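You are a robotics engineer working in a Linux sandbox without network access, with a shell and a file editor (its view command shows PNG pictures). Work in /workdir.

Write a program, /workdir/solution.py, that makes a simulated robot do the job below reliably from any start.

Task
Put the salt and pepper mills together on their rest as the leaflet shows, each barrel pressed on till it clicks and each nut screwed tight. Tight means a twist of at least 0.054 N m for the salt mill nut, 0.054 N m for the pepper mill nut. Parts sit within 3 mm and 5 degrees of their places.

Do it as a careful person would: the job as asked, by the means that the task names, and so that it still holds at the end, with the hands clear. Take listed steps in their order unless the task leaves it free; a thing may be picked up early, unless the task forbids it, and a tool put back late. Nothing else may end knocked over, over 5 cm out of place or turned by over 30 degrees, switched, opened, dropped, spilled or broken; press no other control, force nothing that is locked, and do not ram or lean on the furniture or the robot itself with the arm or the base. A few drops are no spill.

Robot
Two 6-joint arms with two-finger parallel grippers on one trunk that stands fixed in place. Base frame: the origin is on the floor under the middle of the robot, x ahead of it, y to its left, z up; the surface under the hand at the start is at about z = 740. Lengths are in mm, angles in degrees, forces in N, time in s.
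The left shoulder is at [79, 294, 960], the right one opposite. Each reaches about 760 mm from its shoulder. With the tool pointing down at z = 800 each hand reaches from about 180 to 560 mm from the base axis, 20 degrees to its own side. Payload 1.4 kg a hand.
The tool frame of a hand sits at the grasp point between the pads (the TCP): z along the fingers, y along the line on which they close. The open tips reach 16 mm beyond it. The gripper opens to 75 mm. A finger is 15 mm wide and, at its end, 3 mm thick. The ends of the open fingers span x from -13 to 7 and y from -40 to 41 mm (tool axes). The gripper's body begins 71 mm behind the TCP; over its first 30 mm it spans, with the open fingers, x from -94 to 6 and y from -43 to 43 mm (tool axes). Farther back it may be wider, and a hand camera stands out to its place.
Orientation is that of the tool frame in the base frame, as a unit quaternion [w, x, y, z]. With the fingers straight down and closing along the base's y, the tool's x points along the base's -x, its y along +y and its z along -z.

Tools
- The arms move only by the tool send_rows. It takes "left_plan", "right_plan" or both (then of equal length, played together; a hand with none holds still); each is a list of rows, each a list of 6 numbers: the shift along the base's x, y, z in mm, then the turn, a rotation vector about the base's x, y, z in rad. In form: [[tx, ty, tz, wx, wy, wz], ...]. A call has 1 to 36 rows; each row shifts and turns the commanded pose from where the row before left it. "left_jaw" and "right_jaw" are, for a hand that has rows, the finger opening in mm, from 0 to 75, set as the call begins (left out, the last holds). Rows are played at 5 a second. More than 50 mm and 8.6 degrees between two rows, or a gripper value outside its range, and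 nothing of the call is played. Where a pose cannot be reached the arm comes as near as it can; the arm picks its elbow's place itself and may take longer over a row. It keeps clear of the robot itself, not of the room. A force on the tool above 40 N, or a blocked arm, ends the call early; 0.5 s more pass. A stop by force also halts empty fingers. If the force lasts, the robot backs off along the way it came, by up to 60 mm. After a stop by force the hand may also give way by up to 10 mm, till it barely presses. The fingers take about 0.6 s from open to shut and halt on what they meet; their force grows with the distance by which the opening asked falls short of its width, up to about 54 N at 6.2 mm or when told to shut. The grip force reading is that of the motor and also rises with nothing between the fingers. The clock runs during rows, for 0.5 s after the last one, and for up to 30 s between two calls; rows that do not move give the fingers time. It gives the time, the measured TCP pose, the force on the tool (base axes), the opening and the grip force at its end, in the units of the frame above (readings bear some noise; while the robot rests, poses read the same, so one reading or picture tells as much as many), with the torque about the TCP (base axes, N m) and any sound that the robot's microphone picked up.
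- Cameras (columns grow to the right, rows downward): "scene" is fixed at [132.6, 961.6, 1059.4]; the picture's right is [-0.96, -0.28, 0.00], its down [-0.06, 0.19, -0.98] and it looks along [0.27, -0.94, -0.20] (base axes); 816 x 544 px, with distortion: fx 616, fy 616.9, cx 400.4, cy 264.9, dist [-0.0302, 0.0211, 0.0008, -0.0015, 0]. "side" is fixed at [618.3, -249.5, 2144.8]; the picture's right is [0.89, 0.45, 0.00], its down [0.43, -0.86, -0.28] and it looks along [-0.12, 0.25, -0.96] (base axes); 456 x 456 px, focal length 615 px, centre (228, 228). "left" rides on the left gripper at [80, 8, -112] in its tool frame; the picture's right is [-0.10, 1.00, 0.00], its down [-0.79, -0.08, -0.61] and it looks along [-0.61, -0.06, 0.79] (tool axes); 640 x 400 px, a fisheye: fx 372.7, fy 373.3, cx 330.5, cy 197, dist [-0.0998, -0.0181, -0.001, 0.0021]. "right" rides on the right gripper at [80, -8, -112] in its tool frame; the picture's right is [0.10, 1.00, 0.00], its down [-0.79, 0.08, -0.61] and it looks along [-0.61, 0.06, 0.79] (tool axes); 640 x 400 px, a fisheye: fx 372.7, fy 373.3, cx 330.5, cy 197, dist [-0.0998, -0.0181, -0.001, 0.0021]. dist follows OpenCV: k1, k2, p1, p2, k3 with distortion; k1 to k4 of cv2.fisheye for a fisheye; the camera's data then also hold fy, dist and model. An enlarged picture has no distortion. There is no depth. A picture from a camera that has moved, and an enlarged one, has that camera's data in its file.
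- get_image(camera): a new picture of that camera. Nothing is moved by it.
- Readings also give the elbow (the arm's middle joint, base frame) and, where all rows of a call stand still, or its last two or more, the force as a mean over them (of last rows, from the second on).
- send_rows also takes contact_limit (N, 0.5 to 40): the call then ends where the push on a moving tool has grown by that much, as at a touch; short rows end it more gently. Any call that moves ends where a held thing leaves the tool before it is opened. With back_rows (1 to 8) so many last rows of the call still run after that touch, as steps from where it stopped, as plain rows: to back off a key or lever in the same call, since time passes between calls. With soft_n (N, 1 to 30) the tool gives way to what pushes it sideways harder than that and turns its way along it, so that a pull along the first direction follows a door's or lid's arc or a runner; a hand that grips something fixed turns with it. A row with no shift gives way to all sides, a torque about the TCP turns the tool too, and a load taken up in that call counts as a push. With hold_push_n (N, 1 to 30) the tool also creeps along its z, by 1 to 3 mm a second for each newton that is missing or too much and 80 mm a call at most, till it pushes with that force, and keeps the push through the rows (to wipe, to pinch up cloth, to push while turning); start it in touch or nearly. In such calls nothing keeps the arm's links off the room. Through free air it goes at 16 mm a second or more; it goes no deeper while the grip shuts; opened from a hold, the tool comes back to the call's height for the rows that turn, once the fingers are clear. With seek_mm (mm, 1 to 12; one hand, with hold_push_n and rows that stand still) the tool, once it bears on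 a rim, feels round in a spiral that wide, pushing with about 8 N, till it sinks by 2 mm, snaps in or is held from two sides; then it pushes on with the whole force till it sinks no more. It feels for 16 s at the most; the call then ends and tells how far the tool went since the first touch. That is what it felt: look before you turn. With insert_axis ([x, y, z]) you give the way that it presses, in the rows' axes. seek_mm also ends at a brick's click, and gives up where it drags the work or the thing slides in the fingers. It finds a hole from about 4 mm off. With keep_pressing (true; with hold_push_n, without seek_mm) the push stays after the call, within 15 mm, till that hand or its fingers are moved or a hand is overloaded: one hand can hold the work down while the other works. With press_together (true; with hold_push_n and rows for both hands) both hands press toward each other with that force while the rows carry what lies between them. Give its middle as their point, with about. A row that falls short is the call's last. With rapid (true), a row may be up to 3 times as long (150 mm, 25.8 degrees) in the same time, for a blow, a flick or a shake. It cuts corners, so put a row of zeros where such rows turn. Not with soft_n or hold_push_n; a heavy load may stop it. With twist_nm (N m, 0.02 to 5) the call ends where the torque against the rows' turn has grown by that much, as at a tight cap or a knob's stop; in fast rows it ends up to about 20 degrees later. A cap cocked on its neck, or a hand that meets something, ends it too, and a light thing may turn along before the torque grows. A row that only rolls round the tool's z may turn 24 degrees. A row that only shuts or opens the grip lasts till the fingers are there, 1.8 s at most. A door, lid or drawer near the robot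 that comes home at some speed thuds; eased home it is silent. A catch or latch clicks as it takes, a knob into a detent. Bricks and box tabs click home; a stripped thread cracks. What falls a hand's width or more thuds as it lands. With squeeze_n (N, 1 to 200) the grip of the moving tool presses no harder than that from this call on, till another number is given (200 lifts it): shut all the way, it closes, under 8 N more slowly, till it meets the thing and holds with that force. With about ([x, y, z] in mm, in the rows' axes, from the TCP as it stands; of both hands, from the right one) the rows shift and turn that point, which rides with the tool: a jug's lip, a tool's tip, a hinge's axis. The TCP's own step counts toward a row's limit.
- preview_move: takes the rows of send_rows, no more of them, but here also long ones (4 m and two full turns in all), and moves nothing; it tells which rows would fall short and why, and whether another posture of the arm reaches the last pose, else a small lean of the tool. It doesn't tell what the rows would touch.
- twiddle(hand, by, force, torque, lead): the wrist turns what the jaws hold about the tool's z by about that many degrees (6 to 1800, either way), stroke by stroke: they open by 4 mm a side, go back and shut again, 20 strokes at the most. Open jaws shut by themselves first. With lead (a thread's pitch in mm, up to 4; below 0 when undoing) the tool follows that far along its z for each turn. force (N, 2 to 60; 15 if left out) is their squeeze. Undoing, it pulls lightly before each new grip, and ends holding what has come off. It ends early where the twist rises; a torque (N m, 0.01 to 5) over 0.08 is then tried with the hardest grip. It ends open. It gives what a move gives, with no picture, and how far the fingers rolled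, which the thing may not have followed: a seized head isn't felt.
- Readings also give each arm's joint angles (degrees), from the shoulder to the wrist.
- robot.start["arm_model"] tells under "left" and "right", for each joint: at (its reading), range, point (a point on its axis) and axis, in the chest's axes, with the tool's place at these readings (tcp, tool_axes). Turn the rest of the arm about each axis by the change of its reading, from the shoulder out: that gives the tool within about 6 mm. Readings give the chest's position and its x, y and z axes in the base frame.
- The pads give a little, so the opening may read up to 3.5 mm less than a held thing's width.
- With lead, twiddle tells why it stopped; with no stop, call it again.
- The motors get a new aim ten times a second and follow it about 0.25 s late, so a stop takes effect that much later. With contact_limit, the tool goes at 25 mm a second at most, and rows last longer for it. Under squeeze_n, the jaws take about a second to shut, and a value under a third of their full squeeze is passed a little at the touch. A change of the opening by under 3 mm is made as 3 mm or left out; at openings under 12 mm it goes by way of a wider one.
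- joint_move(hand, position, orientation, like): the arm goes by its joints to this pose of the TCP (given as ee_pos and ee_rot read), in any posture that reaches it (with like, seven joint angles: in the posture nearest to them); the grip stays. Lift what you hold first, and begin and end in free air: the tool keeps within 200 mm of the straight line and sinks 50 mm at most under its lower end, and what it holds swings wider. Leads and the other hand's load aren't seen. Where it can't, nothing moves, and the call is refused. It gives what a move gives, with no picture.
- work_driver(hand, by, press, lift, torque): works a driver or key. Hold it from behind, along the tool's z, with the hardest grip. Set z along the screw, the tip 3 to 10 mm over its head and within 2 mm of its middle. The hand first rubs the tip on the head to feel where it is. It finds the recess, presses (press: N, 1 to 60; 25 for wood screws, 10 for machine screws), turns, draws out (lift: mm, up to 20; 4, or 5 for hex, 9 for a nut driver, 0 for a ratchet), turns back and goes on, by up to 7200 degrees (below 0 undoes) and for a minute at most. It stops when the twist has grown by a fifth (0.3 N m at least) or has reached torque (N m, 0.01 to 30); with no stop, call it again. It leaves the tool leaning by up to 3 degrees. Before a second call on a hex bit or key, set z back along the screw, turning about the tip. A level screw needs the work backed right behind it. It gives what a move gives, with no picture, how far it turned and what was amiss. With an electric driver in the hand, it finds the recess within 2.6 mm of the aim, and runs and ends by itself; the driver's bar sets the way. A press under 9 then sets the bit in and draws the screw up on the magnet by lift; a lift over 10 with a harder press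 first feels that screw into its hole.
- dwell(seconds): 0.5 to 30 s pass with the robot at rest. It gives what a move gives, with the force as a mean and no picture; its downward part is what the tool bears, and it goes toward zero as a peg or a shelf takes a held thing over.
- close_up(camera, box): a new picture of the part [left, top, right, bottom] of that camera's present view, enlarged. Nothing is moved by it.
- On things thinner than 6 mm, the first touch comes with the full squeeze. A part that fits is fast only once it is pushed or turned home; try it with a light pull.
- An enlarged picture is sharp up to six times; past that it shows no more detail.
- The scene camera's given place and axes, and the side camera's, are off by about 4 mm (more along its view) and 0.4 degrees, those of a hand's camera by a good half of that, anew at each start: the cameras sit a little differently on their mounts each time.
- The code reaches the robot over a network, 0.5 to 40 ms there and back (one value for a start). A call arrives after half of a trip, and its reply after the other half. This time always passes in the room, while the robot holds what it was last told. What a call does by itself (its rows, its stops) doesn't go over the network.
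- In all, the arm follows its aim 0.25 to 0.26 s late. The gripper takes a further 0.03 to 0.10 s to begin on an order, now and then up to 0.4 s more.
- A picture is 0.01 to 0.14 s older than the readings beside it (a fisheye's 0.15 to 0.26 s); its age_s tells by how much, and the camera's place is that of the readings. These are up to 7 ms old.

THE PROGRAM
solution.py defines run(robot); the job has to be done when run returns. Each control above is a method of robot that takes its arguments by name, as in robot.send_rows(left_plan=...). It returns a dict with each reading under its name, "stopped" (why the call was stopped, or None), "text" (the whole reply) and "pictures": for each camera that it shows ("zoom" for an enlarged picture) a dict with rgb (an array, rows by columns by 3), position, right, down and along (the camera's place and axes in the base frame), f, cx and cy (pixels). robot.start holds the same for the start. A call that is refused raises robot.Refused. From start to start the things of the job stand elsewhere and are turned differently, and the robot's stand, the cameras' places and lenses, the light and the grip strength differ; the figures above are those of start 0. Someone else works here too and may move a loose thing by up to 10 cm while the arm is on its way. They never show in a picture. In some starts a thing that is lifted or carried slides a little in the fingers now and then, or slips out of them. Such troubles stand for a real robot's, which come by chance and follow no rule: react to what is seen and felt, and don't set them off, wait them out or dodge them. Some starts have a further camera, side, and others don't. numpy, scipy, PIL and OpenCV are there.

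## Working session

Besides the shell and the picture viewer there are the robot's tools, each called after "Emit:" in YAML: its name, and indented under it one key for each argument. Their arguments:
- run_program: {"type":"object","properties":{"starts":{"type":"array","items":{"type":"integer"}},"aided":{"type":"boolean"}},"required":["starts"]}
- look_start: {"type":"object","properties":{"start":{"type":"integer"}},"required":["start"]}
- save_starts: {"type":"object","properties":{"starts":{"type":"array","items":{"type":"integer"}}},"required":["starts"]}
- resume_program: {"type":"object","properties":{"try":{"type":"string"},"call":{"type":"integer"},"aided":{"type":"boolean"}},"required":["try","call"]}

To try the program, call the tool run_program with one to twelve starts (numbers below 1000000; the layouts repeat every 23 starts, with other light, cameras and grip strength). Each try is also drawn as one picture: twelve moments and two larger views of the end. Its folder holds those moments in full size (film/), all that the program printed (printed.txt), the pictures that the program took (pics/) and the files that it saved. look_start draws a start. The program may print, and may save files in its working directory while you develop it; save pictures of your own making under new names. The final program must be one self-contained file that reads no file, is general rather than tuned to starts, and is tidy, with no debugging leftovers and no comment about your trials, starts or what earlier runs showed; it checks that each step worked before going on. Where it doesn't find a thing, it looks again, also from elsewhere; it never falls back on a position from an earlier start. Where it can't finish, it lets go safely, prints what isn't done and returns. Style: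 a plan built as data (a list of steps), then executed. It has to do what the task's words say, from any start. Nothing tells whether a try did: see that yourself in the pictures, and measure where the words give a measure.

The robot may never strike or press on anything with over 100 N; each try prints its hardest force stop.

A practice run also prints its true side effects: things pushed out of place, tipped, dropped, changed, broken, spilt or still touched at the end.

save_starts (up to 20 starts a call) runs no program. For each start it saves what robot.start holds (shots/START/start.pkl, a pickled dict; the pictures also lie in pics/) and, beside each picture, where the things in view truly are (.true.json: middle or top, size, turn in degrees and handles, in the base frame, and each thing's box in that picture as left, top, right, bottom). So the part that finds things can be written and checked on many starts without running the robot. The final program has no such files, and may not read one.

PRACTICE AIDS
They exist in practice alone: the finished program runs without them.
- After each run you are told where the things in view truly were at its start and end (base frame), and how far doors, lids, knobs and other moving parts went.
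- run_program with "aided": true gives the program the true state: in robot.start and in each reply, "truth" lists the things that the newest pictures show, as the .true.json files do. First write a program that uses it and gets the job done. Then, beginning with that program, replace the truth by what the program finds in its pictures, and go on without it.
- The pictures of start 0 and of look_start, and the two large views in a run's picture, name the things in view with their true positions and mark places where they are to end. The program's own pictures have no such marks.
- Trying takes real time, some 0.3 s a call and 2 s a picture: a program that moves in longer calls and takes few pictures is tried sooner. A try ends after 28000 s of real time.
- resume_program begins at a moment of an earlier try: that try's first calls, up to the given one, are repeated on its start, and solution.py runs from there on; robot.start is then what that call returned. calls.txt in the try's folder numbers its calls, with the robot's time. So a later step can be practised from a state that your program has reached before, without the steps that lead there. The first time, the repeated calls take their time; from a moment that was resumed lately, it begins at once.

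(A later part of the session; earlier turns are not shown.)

View /workdir/pics/m.png

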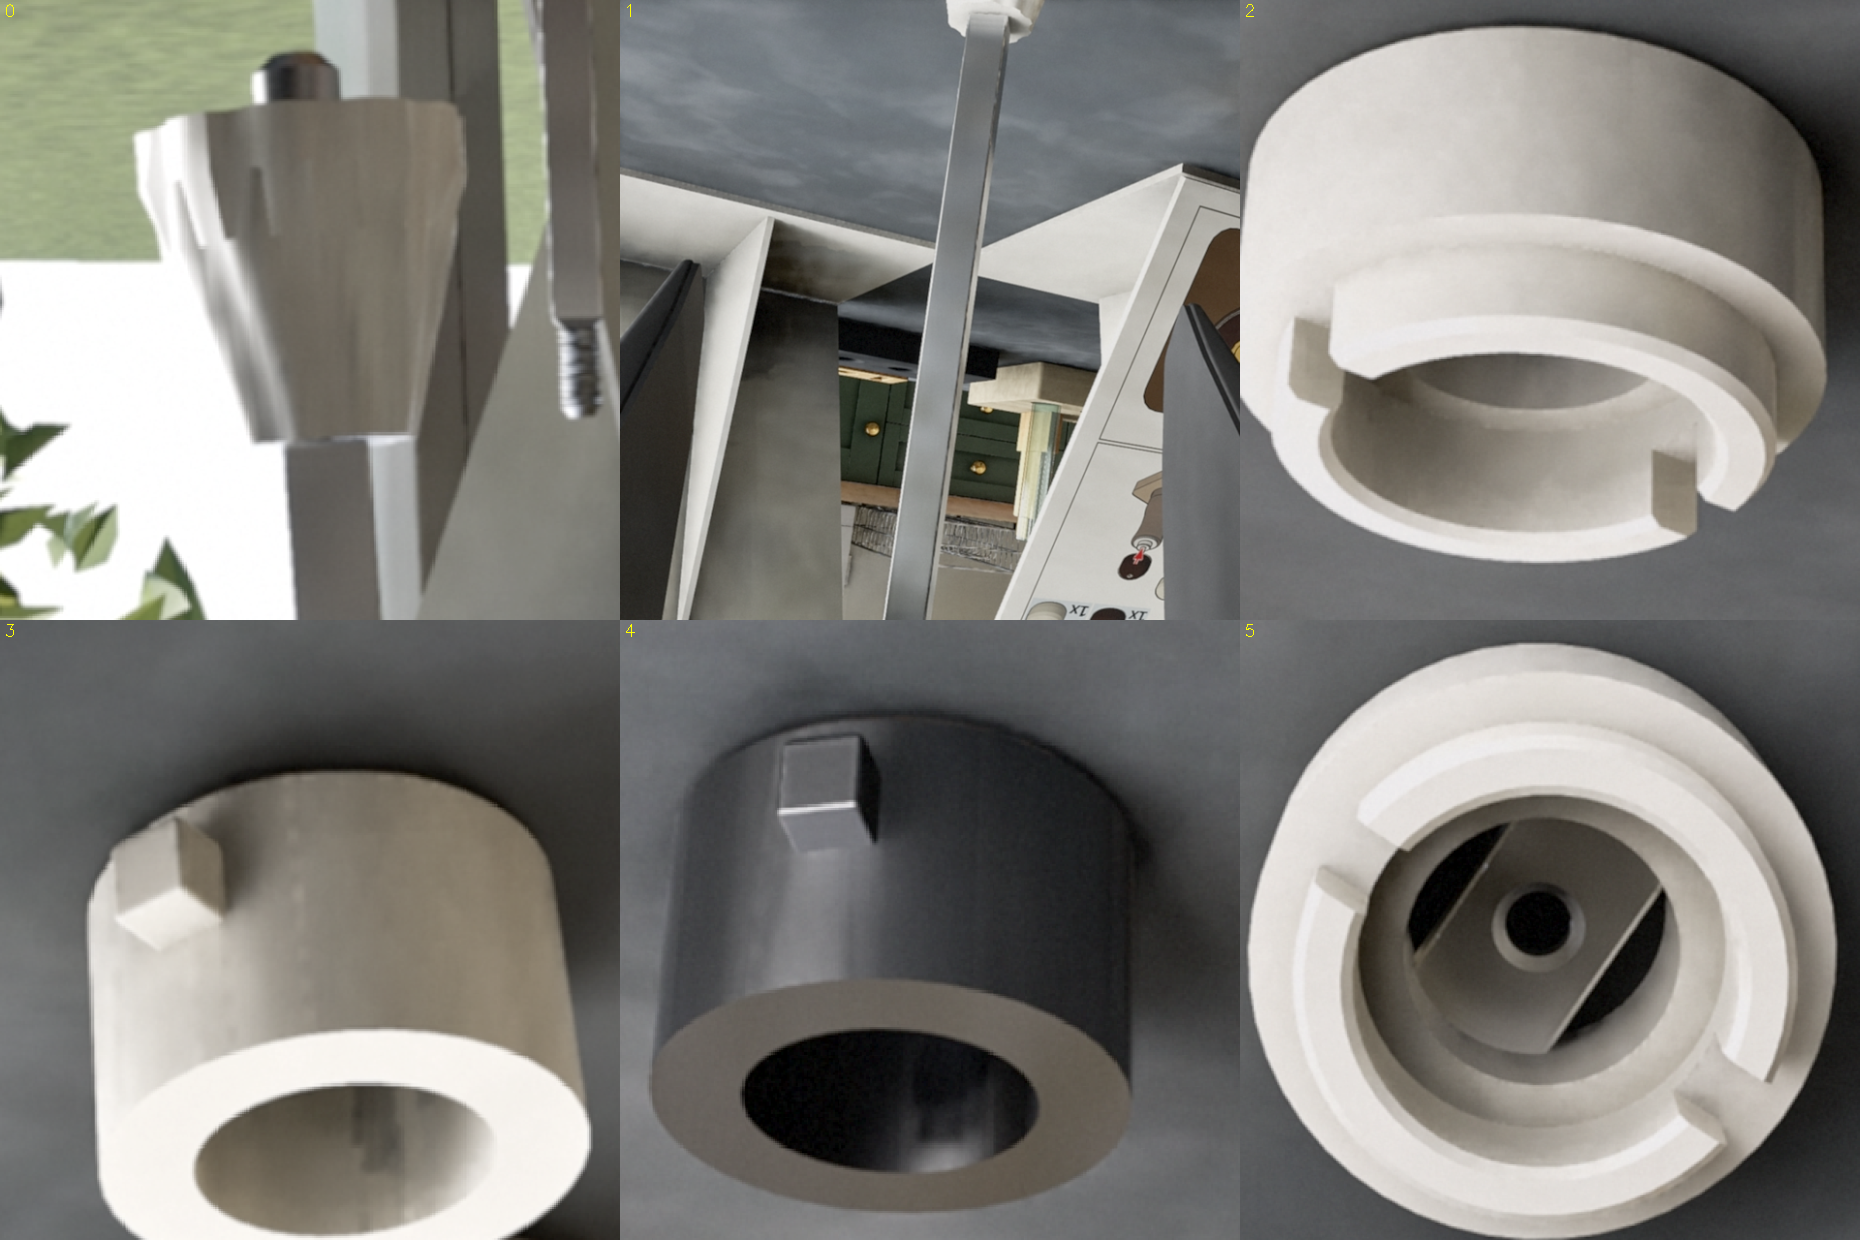

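```bash
cd /workdir && ls
```

```text
cal2.py
calib.pkl
calib.py
calib2.pkl
dev.py
errm.py
errm2.py
lay.py
m
mont.py
old
par.pkl
pics
runs
shapes0.py
shots
solution.py
src
start0
t_det.py
tapio.py
x1.py
```

```bash
cd /workdir && cat m/a_geometry.py
```

```text
"""Put the salt and pepper mills together on their rest.

The hand cameras find the parts by fitting edge models to enlarged pictures. The same fits calibrate
the soft arms as they work. The job is a list of steps; each is planned, done and then checked by eye.
Lengths are in mm, forces in N and angles in rad unless a name says otherwise.
"""
import itertools
import re
from collections import namedtuple

import cv2
import numpy as np
from scipy.spatial import ConvexHull
from scipy.spatial.transform import Rotation

DEG = np.pi / 180
TABLE = 740.0
UP = np.array([0.0, 0.0, 1.0])


class Trouble(Exception):
    """A move or a check did not come out as planned."""


# ---------------------------------------------------------------- rigid motions

def unit(v):
    return v / (np.linalg.norm(v, axis=-1, keepdims=True) + 1e-12)


def wrap(angle, period=2 * np.pi):
    return (angle + period / 2) % period - period / 2


def spin(axis, angle):
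    """Poses that turn about a coordinate axis, one for each angle."""
    angle = np.asarray(angle, float)
    i, j = (axis + 1) % 3, (axis + 2) % 3
    out = np.zeros(angle.shape + (4, 4))
    out[..., axis, axis] = out[..., 3, 3] = 1
    out[..., i, i] = out[..., j, j] = np.cos(angle)
    out[..., j, i] = np.sin(angle)
    out[..., i, j] = -np.sin(angle)
    return out


def shift(x=0.0, y=0.0, z=0.0):
    """Poses that shift, one for each set of distances."""
    x, y, z = np.broadcast_arrays(x, y, z)
    out = np.zeros(x.shape + (4, 4)) + np.eye(4)
    out[..., 0, 3], out[..., 1, 3], out[..., 2, 3] = x, y, z
    return out


def pose(position, rotation):
    out = np.eye(4)
    out[:3, :3], out[:3, 3] = rotation, position
    return out


def inverse(T):
    out = np.array(T)
    out[..., :3, :3] = np.swapaxes(T[..., :3, :3], -1, -2)
    out[..., :3, 3] = -np.einsum('...ji,...j->...i', T[..., :3, :3], T[..., :3, 3])
    return out


def carry(T, points):
    """The points as moved by each pose."""
    return points @ np.swapaxes(T[..., :3, :3], -1, -2) + T[..., None, :3, 3]


def from_twist(x):
    return pose(x[:3], cv2.Rodrigues(np.array(x[3:], float))[0])


def to_twist(T):
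    return np.r_[T[:3, 3], Rotation.from_matrix(T[:3, :3]).as_rotvec()]


def adjoint(T):
    """Takes a small twist from the frame T to the frame that T is given in."""
    out = np.zeros((6, 6))
    out[:3, :3] = out[3:, 3:] = T[:3, :3]
    out[:3, 3:] = np.cross(T[:3, 3], T[:3, :3].T).T
    return out


def between(A, B, part):
    """The pose that lies this part of the way from A to B."""
    return A @ from_twist(to_twist(inverse(A) @ B) * part)


def aligned(T, axis):
    """T, turned about its origin by the least angle that puts its z along the axis."""
    turn = np.cross(T[:3, 2], axis)
    turn = unit(turn) * np.arctan2(np.linalg.norm(turn), T[:3, 2] @ axis)
    return pose(T[:3, 3], cv2.Rodrigues(turn)[0] @ T[:3, :3])


def tilt(T):
    return np.arccos(np.clip(T[2, 2], -1, 1))


def heading(T):
    return np.arctan2(T[1, 0], T[0, 0])


def tool_turn(yaw, pitch):
    """The tool pointing down, then leant by pitch toward the direction yaw."""
    return spin(2, yaw) @ spin(1, np.pi - pitch)


# ---------------------------------------------------------------- the arms' build

SIDES = {'left': -1, 'right': 1}
JOINT_LOW = np.array([-148, -88, 2, -88, 2, -118]) * DEG
JOINT_HIGH = np.array([173, 118, 175, 88, 178, 118]) * DEG
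STIFFNESS = np.array([80, 80, 80, 11, 10, 10]) * 1000.0
UPPER_ARM, FOREARM, WRIST, HAND = 264.0, np.array([-60.0, 0, 245]), 74.0, np.array([44.0, 0, 166.5])
MASSES = (0, 1.47, 1.0, 0.47, 0.4, 0.6)


def shoulder(side):
    return np.array([60.0, -300.0 * SIDES[side], 960.0])


def links(side, q):
    """The frames of the six joints and of the tool, for each set of joint angles."""
    m = SIDES[side]
    frames = [shift(*shoulder(side)) @ spin(2, m * q[..., 0])]
    frames.append(frames[-1] @ shift(x=20) @ spin(1, q[..., 1]))
    frames.append(frames[-1] @ shift(z=UPPER_ARM) @ spin(1, q[..., 2]))
    frames.append(frames[-1] @ shift(*FOREARM) @ spin(1, q[..., 3]))
    frames.append(frames[-1] @ shift(z=WRIST) @ spin(0, m * (q[..., 4] - np.pi / 2)))
    frames.append(frames[-1] @ spin(2, m * q[..., 5]))
    frames.append(frames[-1] @ shift(*HAND))
    return frames


def forward(side, q):
    return links(side, q)[-1]


def joint_twists(side, q):
    """One column for each joint: the twist, in base axes about the origin, that a turn of it gives."""
    m = SIDES[side]
    frames = links(side, q)
    axes = np.array([s * F[:3, k] for F, k, s in zip(frames, (2, 1, 1, 1, 0, 2), (m, 1, 1, 1, m, m))])
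    return np.r_[np.cross([F[:3, 3] for F in frames[:6]], axes).T, axes.T]


def jacobian(side, q):
    """One column for each joint: the shift of the TCP and the turn of the tool, in base axes."""
    return adjoint(shift(*-forward(side, q)[:3, 3])) @ joint_twists(side, q)


def gravity_torques(side, q):
    at = [F[:3, 3] for F in links(side, q)]
    centres = [at[0], (at[1] + at[2]) / 2, (at[2] + at[3]) / 2, 0.3 * at[3] + 0.7 * at[4], at[4],
               carry(forward(side, q), np.array([[-38.0, 0, -100]]))[0]]
    twists = joint_twists(side, q)
    rise = twists[2] + np.cross(twists[3:].T[None], np.array(centres)[:, None])[..., 2]
    return -9.81e-3 * (np.tril(rise) * np.array(MASSES)[:, None]).sum(0)


def joints_for(side, T):
    """Joint angles for each tool pose, and the room that they leave: below 0 it is out of reach."""
    m = SIDES[side]
    wrist = T[..., :3, 3] - T[..., :3, :3] @ HAND - shoulder(side)
    swing = np.arctan2(wrist[..., 1], wrist[..., 0])
    L = spin(2, -swing) @ T
    nod = np.arctan2(L[..., 0, 2], L[..., 2, 2]) % (2 * np.pi)
    out = np.hypot(wrist[..., 0], wrist[..., 1]) - 20 - WRIST * np.sin(nod)
    high = wrist[..., 2] - WRIST * np.cos(nod)
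    length = np.linalg.norm(FOREARM)
    cosine = (out ** 2 + high ** 2 - UPPER_ARM ** 2 - length ** 2) / (2 * UPPER_ARM * length)
    bend = np.arccos(np.clip(cosine, -1, 1))
    q2 = np.arctan2(out, high) - np.arctan2(length * np.sin(bend), UPPER_ARM + length * np.cos(bend))
    q3 = bend + np.arctan2(-FOREARM[0], FOREARM[2])
    q = np.stack([m * swing, q2, q3, nod - q2 - q3, np.pi / 2 - m * np.arcsin(np.clip(L[..., 1, 2], -1, 1)),
                  m * np.arctan2(L[..., 1, 0], L[..., 1, 1])], -1)
    room = np.minimum(q - JOINT_LOW, JOINT_HIGH - q).min(-1)
    return q, np.minimum(room, np.where(cosine < 1, bend - 8 * DEG, -1))
```

```bash
cd /workdir && cat m/b_shapes.py
```

```text
from a_geometry import *


# ---------------------------------------------------------------- shapes of the things

Edges = namedtuple('Edges', 'points tangents')


def pick_edges(edges, chosen):
    return Edges(edges.points[chosen], edges.tangents[chosen])


def join_edges(parts):
    return Edges(*(np.concatenate(field) for field in zip(*parts)))


def moved_edges(T, edges):
    return Edges(carry(T, edges.points), edges.tangents @ np.swapaxes(T[..., :3, :3], -1, -2))


def polyline(corners, step=1.0):
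    """Edge samples along straight lines from corner to corner."""
    parts = []
    for a, b in itertools.pairwise(np.array(corners, float)):
        count = max(1, round(np.linalg.norm(b - a) / step))
        parts.append(Edges(a + (b - a) * ((np.arange(count) + 0.5) / count)[:, None], np.tile(unit(b - a), (count, 1))))
    return join_edges(parts)


def arc(centre, radius, step, start=0.0, sweep=2 * np.pi):
    count = max(3, round(radius * sweep / step))
    a = start + sweep * (np.arange(count) + 0.5) / count
    return Edges(centre + radius * np.c_[np.cos(a), np.sin(a), 0 * a], np.c_[-np.sin(a), np.cos(a), 0 * a])


def box_corners(low, high):
    return np.array(list(itertools.product(*zip(low, high))), float)


def box_edges(low, high, eye, step=1.0):
    """The edges of a box that border on a face turned to the eye."""
    parts = []
    for a, b in itertools.combinations(box_corners(low, high), 2):
        shared = a == b
        if shared.sum() == 2 and (shared & np.where(a == low, eye < a, eye > a)).any():
            parts.append(polyline([a, b], step))
    return join_edges(parts)


class Hull:
    """The convex hull of some points, as a thing that hides others."""

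    def __init__(self, points):
        self.planes = np.unique(np.round(ConvexHull(points).equations, 4), axis=0)

    def hides(self, eye, points, grow=-0.1):
        slope = (points - eye) @ self.planes[:, :3].T
        slope[np.abs(slope) < 1e-9] = 1e-9
        cut = (grow - self.planes[:, :3] @ eye - self.planes[:, 3]) / slope
        return np.where(slope < 0, cut, 0).max(1) < np.where(slope > 0, cut, 1).min(1).clip(None, 1)


class Block:
    """A box with the lines that mark it out in a picture."""
    round = False
    key_period = None

    def __init__(self, low, high, lines, period):
        self.low, self.high = np.array(low, float), np.array(high, float)
        self.lines, self.period = join_edges(lines), period
        self.corners = box_corners(low, high)
        self.centre = self.corners.mean(0)
        self.hides = Hull(self.corners).hides

    def edges(self, eye, key=None):
        return self.lines

    def distance(self, points):
        beyond = np.maximum(self.low - points, points - self.high)
        return np.linalg.norm(np.maximum(beyond, 0), axis=-1) + np.minimum(beyond.max(-1), 0)


class Lathe:
    """A turned part, given by its section as (radius, height) corners, counter-clockwise.

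    A keyed part also has features that repeat every key_period round its axis; key(eye) gives their edges.
    The bands (radius, bottom, top) are the cylinders that the hand has to keep clear of.
    """
    round = True

    def __init__(self, section, key=None, key_period=None, bands=None):
        self.section = np.array(section, float)
        self.key, self.key_period = key, key_period
        self.radius, self.height = self.section.max(0)
        self.bands = bands or [(self.radius, 0, self.height)]
        self.corners = box_corners((-self.radius, -self.radius, 0), (self.radius, self.radius, self.height))
        self.centre = self.corners.mean(0)
        self.sides = np.roll(self.section, -1, 0) - self.section
        self.normals = unit(self.sides[:, ::-1] * [1, -1])
        self.sharp = (self.normals * np.roll(self.normals, 1, 0)).sum(1) < 0.85
        step = min(1.5, self.radius / 10)
        self.side_of, self.part_of = self._spread(np.linalg.norm(self.sides, axis=1) / step)
        self.corner_of, turn = self._spread(self.section[:, 0] * 2 * np.pi / step)
        self.angle_of = 2 * np.pi * turn
        self.solid = np.zeros((int(self.height * 10) + 21, int(self.radius * 10) + 11), np.uint8)
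        cv2.fillPoly(self.solid, [np.round((self.section + [0, 1]) * 10).astype(np.int32)], 1)
        self.solid = cv2.erode(self.solid, np.ones((3, 3), np.uint8))

    @staticmethod
    def _spread(counts):
        counts = np.ceil(counts).astype(int)
        return np.repeat(np.arange(len(counts)), counts), np.concatenate([(np.arange(n) + 0.5) / max(n, 1) for n in counts])

    def hides(self, eye, points):
        ray = unit(eye - points)
        a = np.maximum((ray[:, :2] ** 2).sum(1), 1e-6)
        b = (ray[:, :2] * points[:, :2]).sum(1) / a
        half = np.sqrt(np.maximum(b ** 2 - ((points[:, :2] ** 2).sum(1) - self.radius ** 2) / a, 0))
        ends = np.sort((np.array([0, self.height]) - points[:, 2:]) / (ray[:, 2:] + 1e-9), axis=1)
        first, last = np.maximum(np.maximum(-b - half, ends[:, 0]), 0.5), np.minimum(-b + half, ends[:, 1])
        X = points[:, None] + ray[:, None] * (first[:, None] + (last - first)[:, None] * np.linspace(0, 1, 24) ** 1.5)[..., None]
        rows = np.clip(X[..., 2] * 10 + 10.5, 0, self.solid.shape[0] - 1).astype(int)
        columns = np.minimum(np.hypot(X[..., 0], X[..., 1]) * 10 + 0.5, self.solid.shape[1] - 1).astype(int)
        return (last > first) & self.solid[rows, columns].any(1)

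    def turned_edges(self, eye):
        """The outline and the creases of the turned body, hidden or not."""
        out, bearing = np.hypot(eye[0], eye[1]), np.arctan2(eye[1], eye[0])
        at = self.section[self.side_of] + self.sides[self.side_of] * self.part_of[:, None]
        normal = self.normals[self.side_of]
        cosine = (at[:, 0] * normal[:, 0] - normal[:, 1] * (eye[2] - at[:, 1])) / (normal[:, 0] * out + 1e-9)
        grazed = (np.abs(cosine) < 1) & (normal[:, 0] > 0)
        along = unit(self.sides[self.side_of[grazed]])
        parts = []
        for sign in (1, -1):
            a = bearing + sign * np.arccos(cosine[grazed])
            parts.append(Edges(*(np.c_[v[:, 0] * np.cos(a), v[:, 0] * np.sin(a), v[:, 1]] for v in (at[grazed], along))))
        at = self.section[self.corner_of]
        to_eye = np.c_[out * np.cos(self.angle_of - bearing) - at[:, 0], eye[2] - at[:, 1]]
        after, before = ((to_eye * self.normals[self.corner_of - k]).sum(1) > 0 for k in (0, 1))
        shown = (after != before) | (self.sharp[self.corner_of] & after)
        at, a = at[shown], self.angle_of[shown]
        parts.append(Edges(np.c_[at[:, 0] * np.cos(a), at[:, 0] * np.sin(a), at[:, 1]], np.c_[-np.sin(a), np.cos(a), 0 * a]))
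        return join_edges(parts)

    def edges(self, eye, key=None):
        edges = self.turned_edges(eye)
        return pick_edges(edges, ~self.hides(eye, edges.points))

    def key_edges(self, eye, angle):
        turns = spin(2, angle + np.arange(0, 2 * np.pi - 0.01, self.key_period))
        return join_edges([moved_edges(T, self.key(self, eye @ T[:3, :3])) for T in turns])

    def distance(self, points):
        out, best = np.hypot(points[..., 0], points[..., 1]), np.inf
        for radius, bottom, top in self.bands:
            a, b = out - radius, np.maximum(bottom - points[..., 2], points[..., 2] - top)
            best = np.minimum(best, np.hypot(np.maximum(a, 0), np.maximum(b, 0)) + np.minimum(np.maximum(a, b), 0))
        return best


class Shaft(Lathe):
    """The shaft: turned at both ends, with a square bar between them."""

    def edges(self, eye, key=None):
        edges = super().edges(eye)
        if key is None:
            return edges
        z = edges.points[:, 2]
        return join_edges([pick_edges(edges, (z < BAR_BOTTOM - 0.1) | (z > BAR_TOP + 0.1)), self.key_edges(eye, key)])


def slot_edges(shape, eye):
    """The walls of a slot in the foot's spigot."""
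    parts = []
    for y in (-SLOT / 2, SLOT / 2):
        parts.append(polyline([(18, y, 28), (21.3, y, 28)], 0.4))
        if eye[1] * y < y * y:
            parts.append(polyline([(17, y, 20), (22.3, y, 20)], 0.8))
        for x in (17, 22.3):
            if eye[1] * y < y * y or (eye[0] > x) == (x > 20):
                parts.append(polyline([(x, y, 20), (x, y, 27)], 0.8))
    edges = join_edges(parts)
    return pick_edges(edges, ~shape.hides(eye, edges.points + 6 * unit(eye - edges.points)))


def lug_edges(shape, eye):
    edges = box_edges((16.9, -LUG / 2, LUG_BOTTOM), (LUG_OUT, LUG / 2, LUG_TOP), eye, 0.5)
    return pick_edges(edges, ~shape.hides(eye, edges.points))


def square_hole_edges(shape, eye):
    return polyline([(SQUARE / 2, -SQUARE / 2, 36), (SQUARE / 2, SQUARE / 2, 36)], 0.4)


def bar_edges(shape, eye):
    a = BAR / 2
    edges = join_edges([polyline([(a, a, BAR_BOTTOM), (a, a, BAR_TOP)], 1.1), polyline([(a, -a, BAR_TOP), (a, a, BAR_TOP)], 1.1)])
    return pick_edges(edges, np.full(len(edges.points), eye[0] > a or eye[1] > a))


def rest_lines():
    lines = [arc((x + dx, y, 20), radius, 2.0) for x in (-50, 50) for dx, y, radius in ((0, 9.5, 28.15), (-28, -36, 8))]
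    for sign in (-1, 1):
        lines.append(polyline([(sign * 100, -39, 20), (sign * 100, 39, 20)], 2.5))
        lines.append(polyline([(-87, sign * 52, 20), (87, sign * 52, 20)], 2.5))
    for k, (x, y) in enumerate(((1, 1), (-1, 1), (-1, -1), (1, -1))):
        lines.append(arc((87.6 * x, 39.6 * y, 20), 12.4, 2.5, k * np.pi / 2, np.pi / 2))
    return lines


def rectangle(a, b, z, step):
    return polyline([(a, b, z), (-a, b, z), (-a, -b, z), (a, -b, z), (a, b, z)], step)


SLOT, LUG, LUG_BOTTOM, LUG_TOP, LUG_OUT, SQUARE = 6.0, 5.0, 8.0, 15.0, 21.5, 7.2
BAR, BAR_BOTTOM, BAR_TOP = 6.0, 28.0, 138.0
SHAPES = {
    'rest': Block((-100, -52, 0), (100, 52, 20), rest_lines(), 2 * np.pi),
    'holder': Block((-60, -24, 0), (60, 24, 16), [rectangle(60, 24, 16, 2.0)], np.pi),
    'foot': Lathe([(12.3, 0), (26.2, 0), (27, 0.8), (27, 20), (22.5, 20), (22.5, 27), (21.5, 28), (18.25, 28), (17.25, 27),
                   (17.25, 12), (12.3, 12)], slot_edges, np.pi, [(27, 0, 20), (22.5, 20, 28)]),
    'shaft': Shaft([(0, 0), (2.2, 0), (3, 0.8), (3, 4), (11, 4), (11, 9), (5.5, 28), (3.6, BAR_BOTTOM), (3.6, BAR_TOP),
                    (2.4, BAR_TOP), (2.4, 149.3), (1.7, 150), (0, 150)], bar_edges, np.pi / 2, [(11, 4, 28), (4.2, 0, 150)]),
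    'ring': Lathe([(13, 0), (16.2, 0), (17, 0.8), (17, 22), (10.5, 22), (10.5, 14), (12.3, 0.8)], lug_edges, np.pi,
                  [(17, 0, 22), (LUG_OUT, LUG_BOTTOM, LUG_TOP)]),
    'sleeve': Lathe([(5.5, 0), (7.5, 0), (7.5, 22), (5.5, 22), (4.5, 21), (4.5, 1)]),
    'barrel': Lathe([(23.8, 0), (27, 0), (27, 12), (25.8, 20), (24, 28), (22.9, 36), (22.2, 44), (22.05, 52), (22.5, 60),
                     (23.4, 68), (24.8, 76), (25.5, 81), (25, 84), (16, 84), (16, 60), (17.3, 10), (23.8, 10)],
                    bands=[(27, 0, 24), (24, 24, 72), (25.5, 72, 84)]),
    'collar': Lathe([(6, 0), (14.2, 0), (15, 0.8), (15, 7), (21, 7), (21, 10), (12, 10), (12, 18), (11, 19), (4.5, 19),
                     (4.5, 1.5)], bands=[(21, 0, 10), (12, 10, 19)]),
    'head': Lathe([(0, 0), (24, 0), (25.2, 3), (25.7, 7), (25.9, 12), (26, 17), (25.35, 22), (23.9, 26), (21.55, 29),
                   (18.8, 32), (11, 34.7), (6, 35.7), (0, 36)], square_hole_edges, np.pi / 2),
    'nut': Lathe([(0, 0), (7.3, 0), (7.3, 3), (9.8, 5), (9.8, 15), (7, 18), (0, 18)]),
}
```

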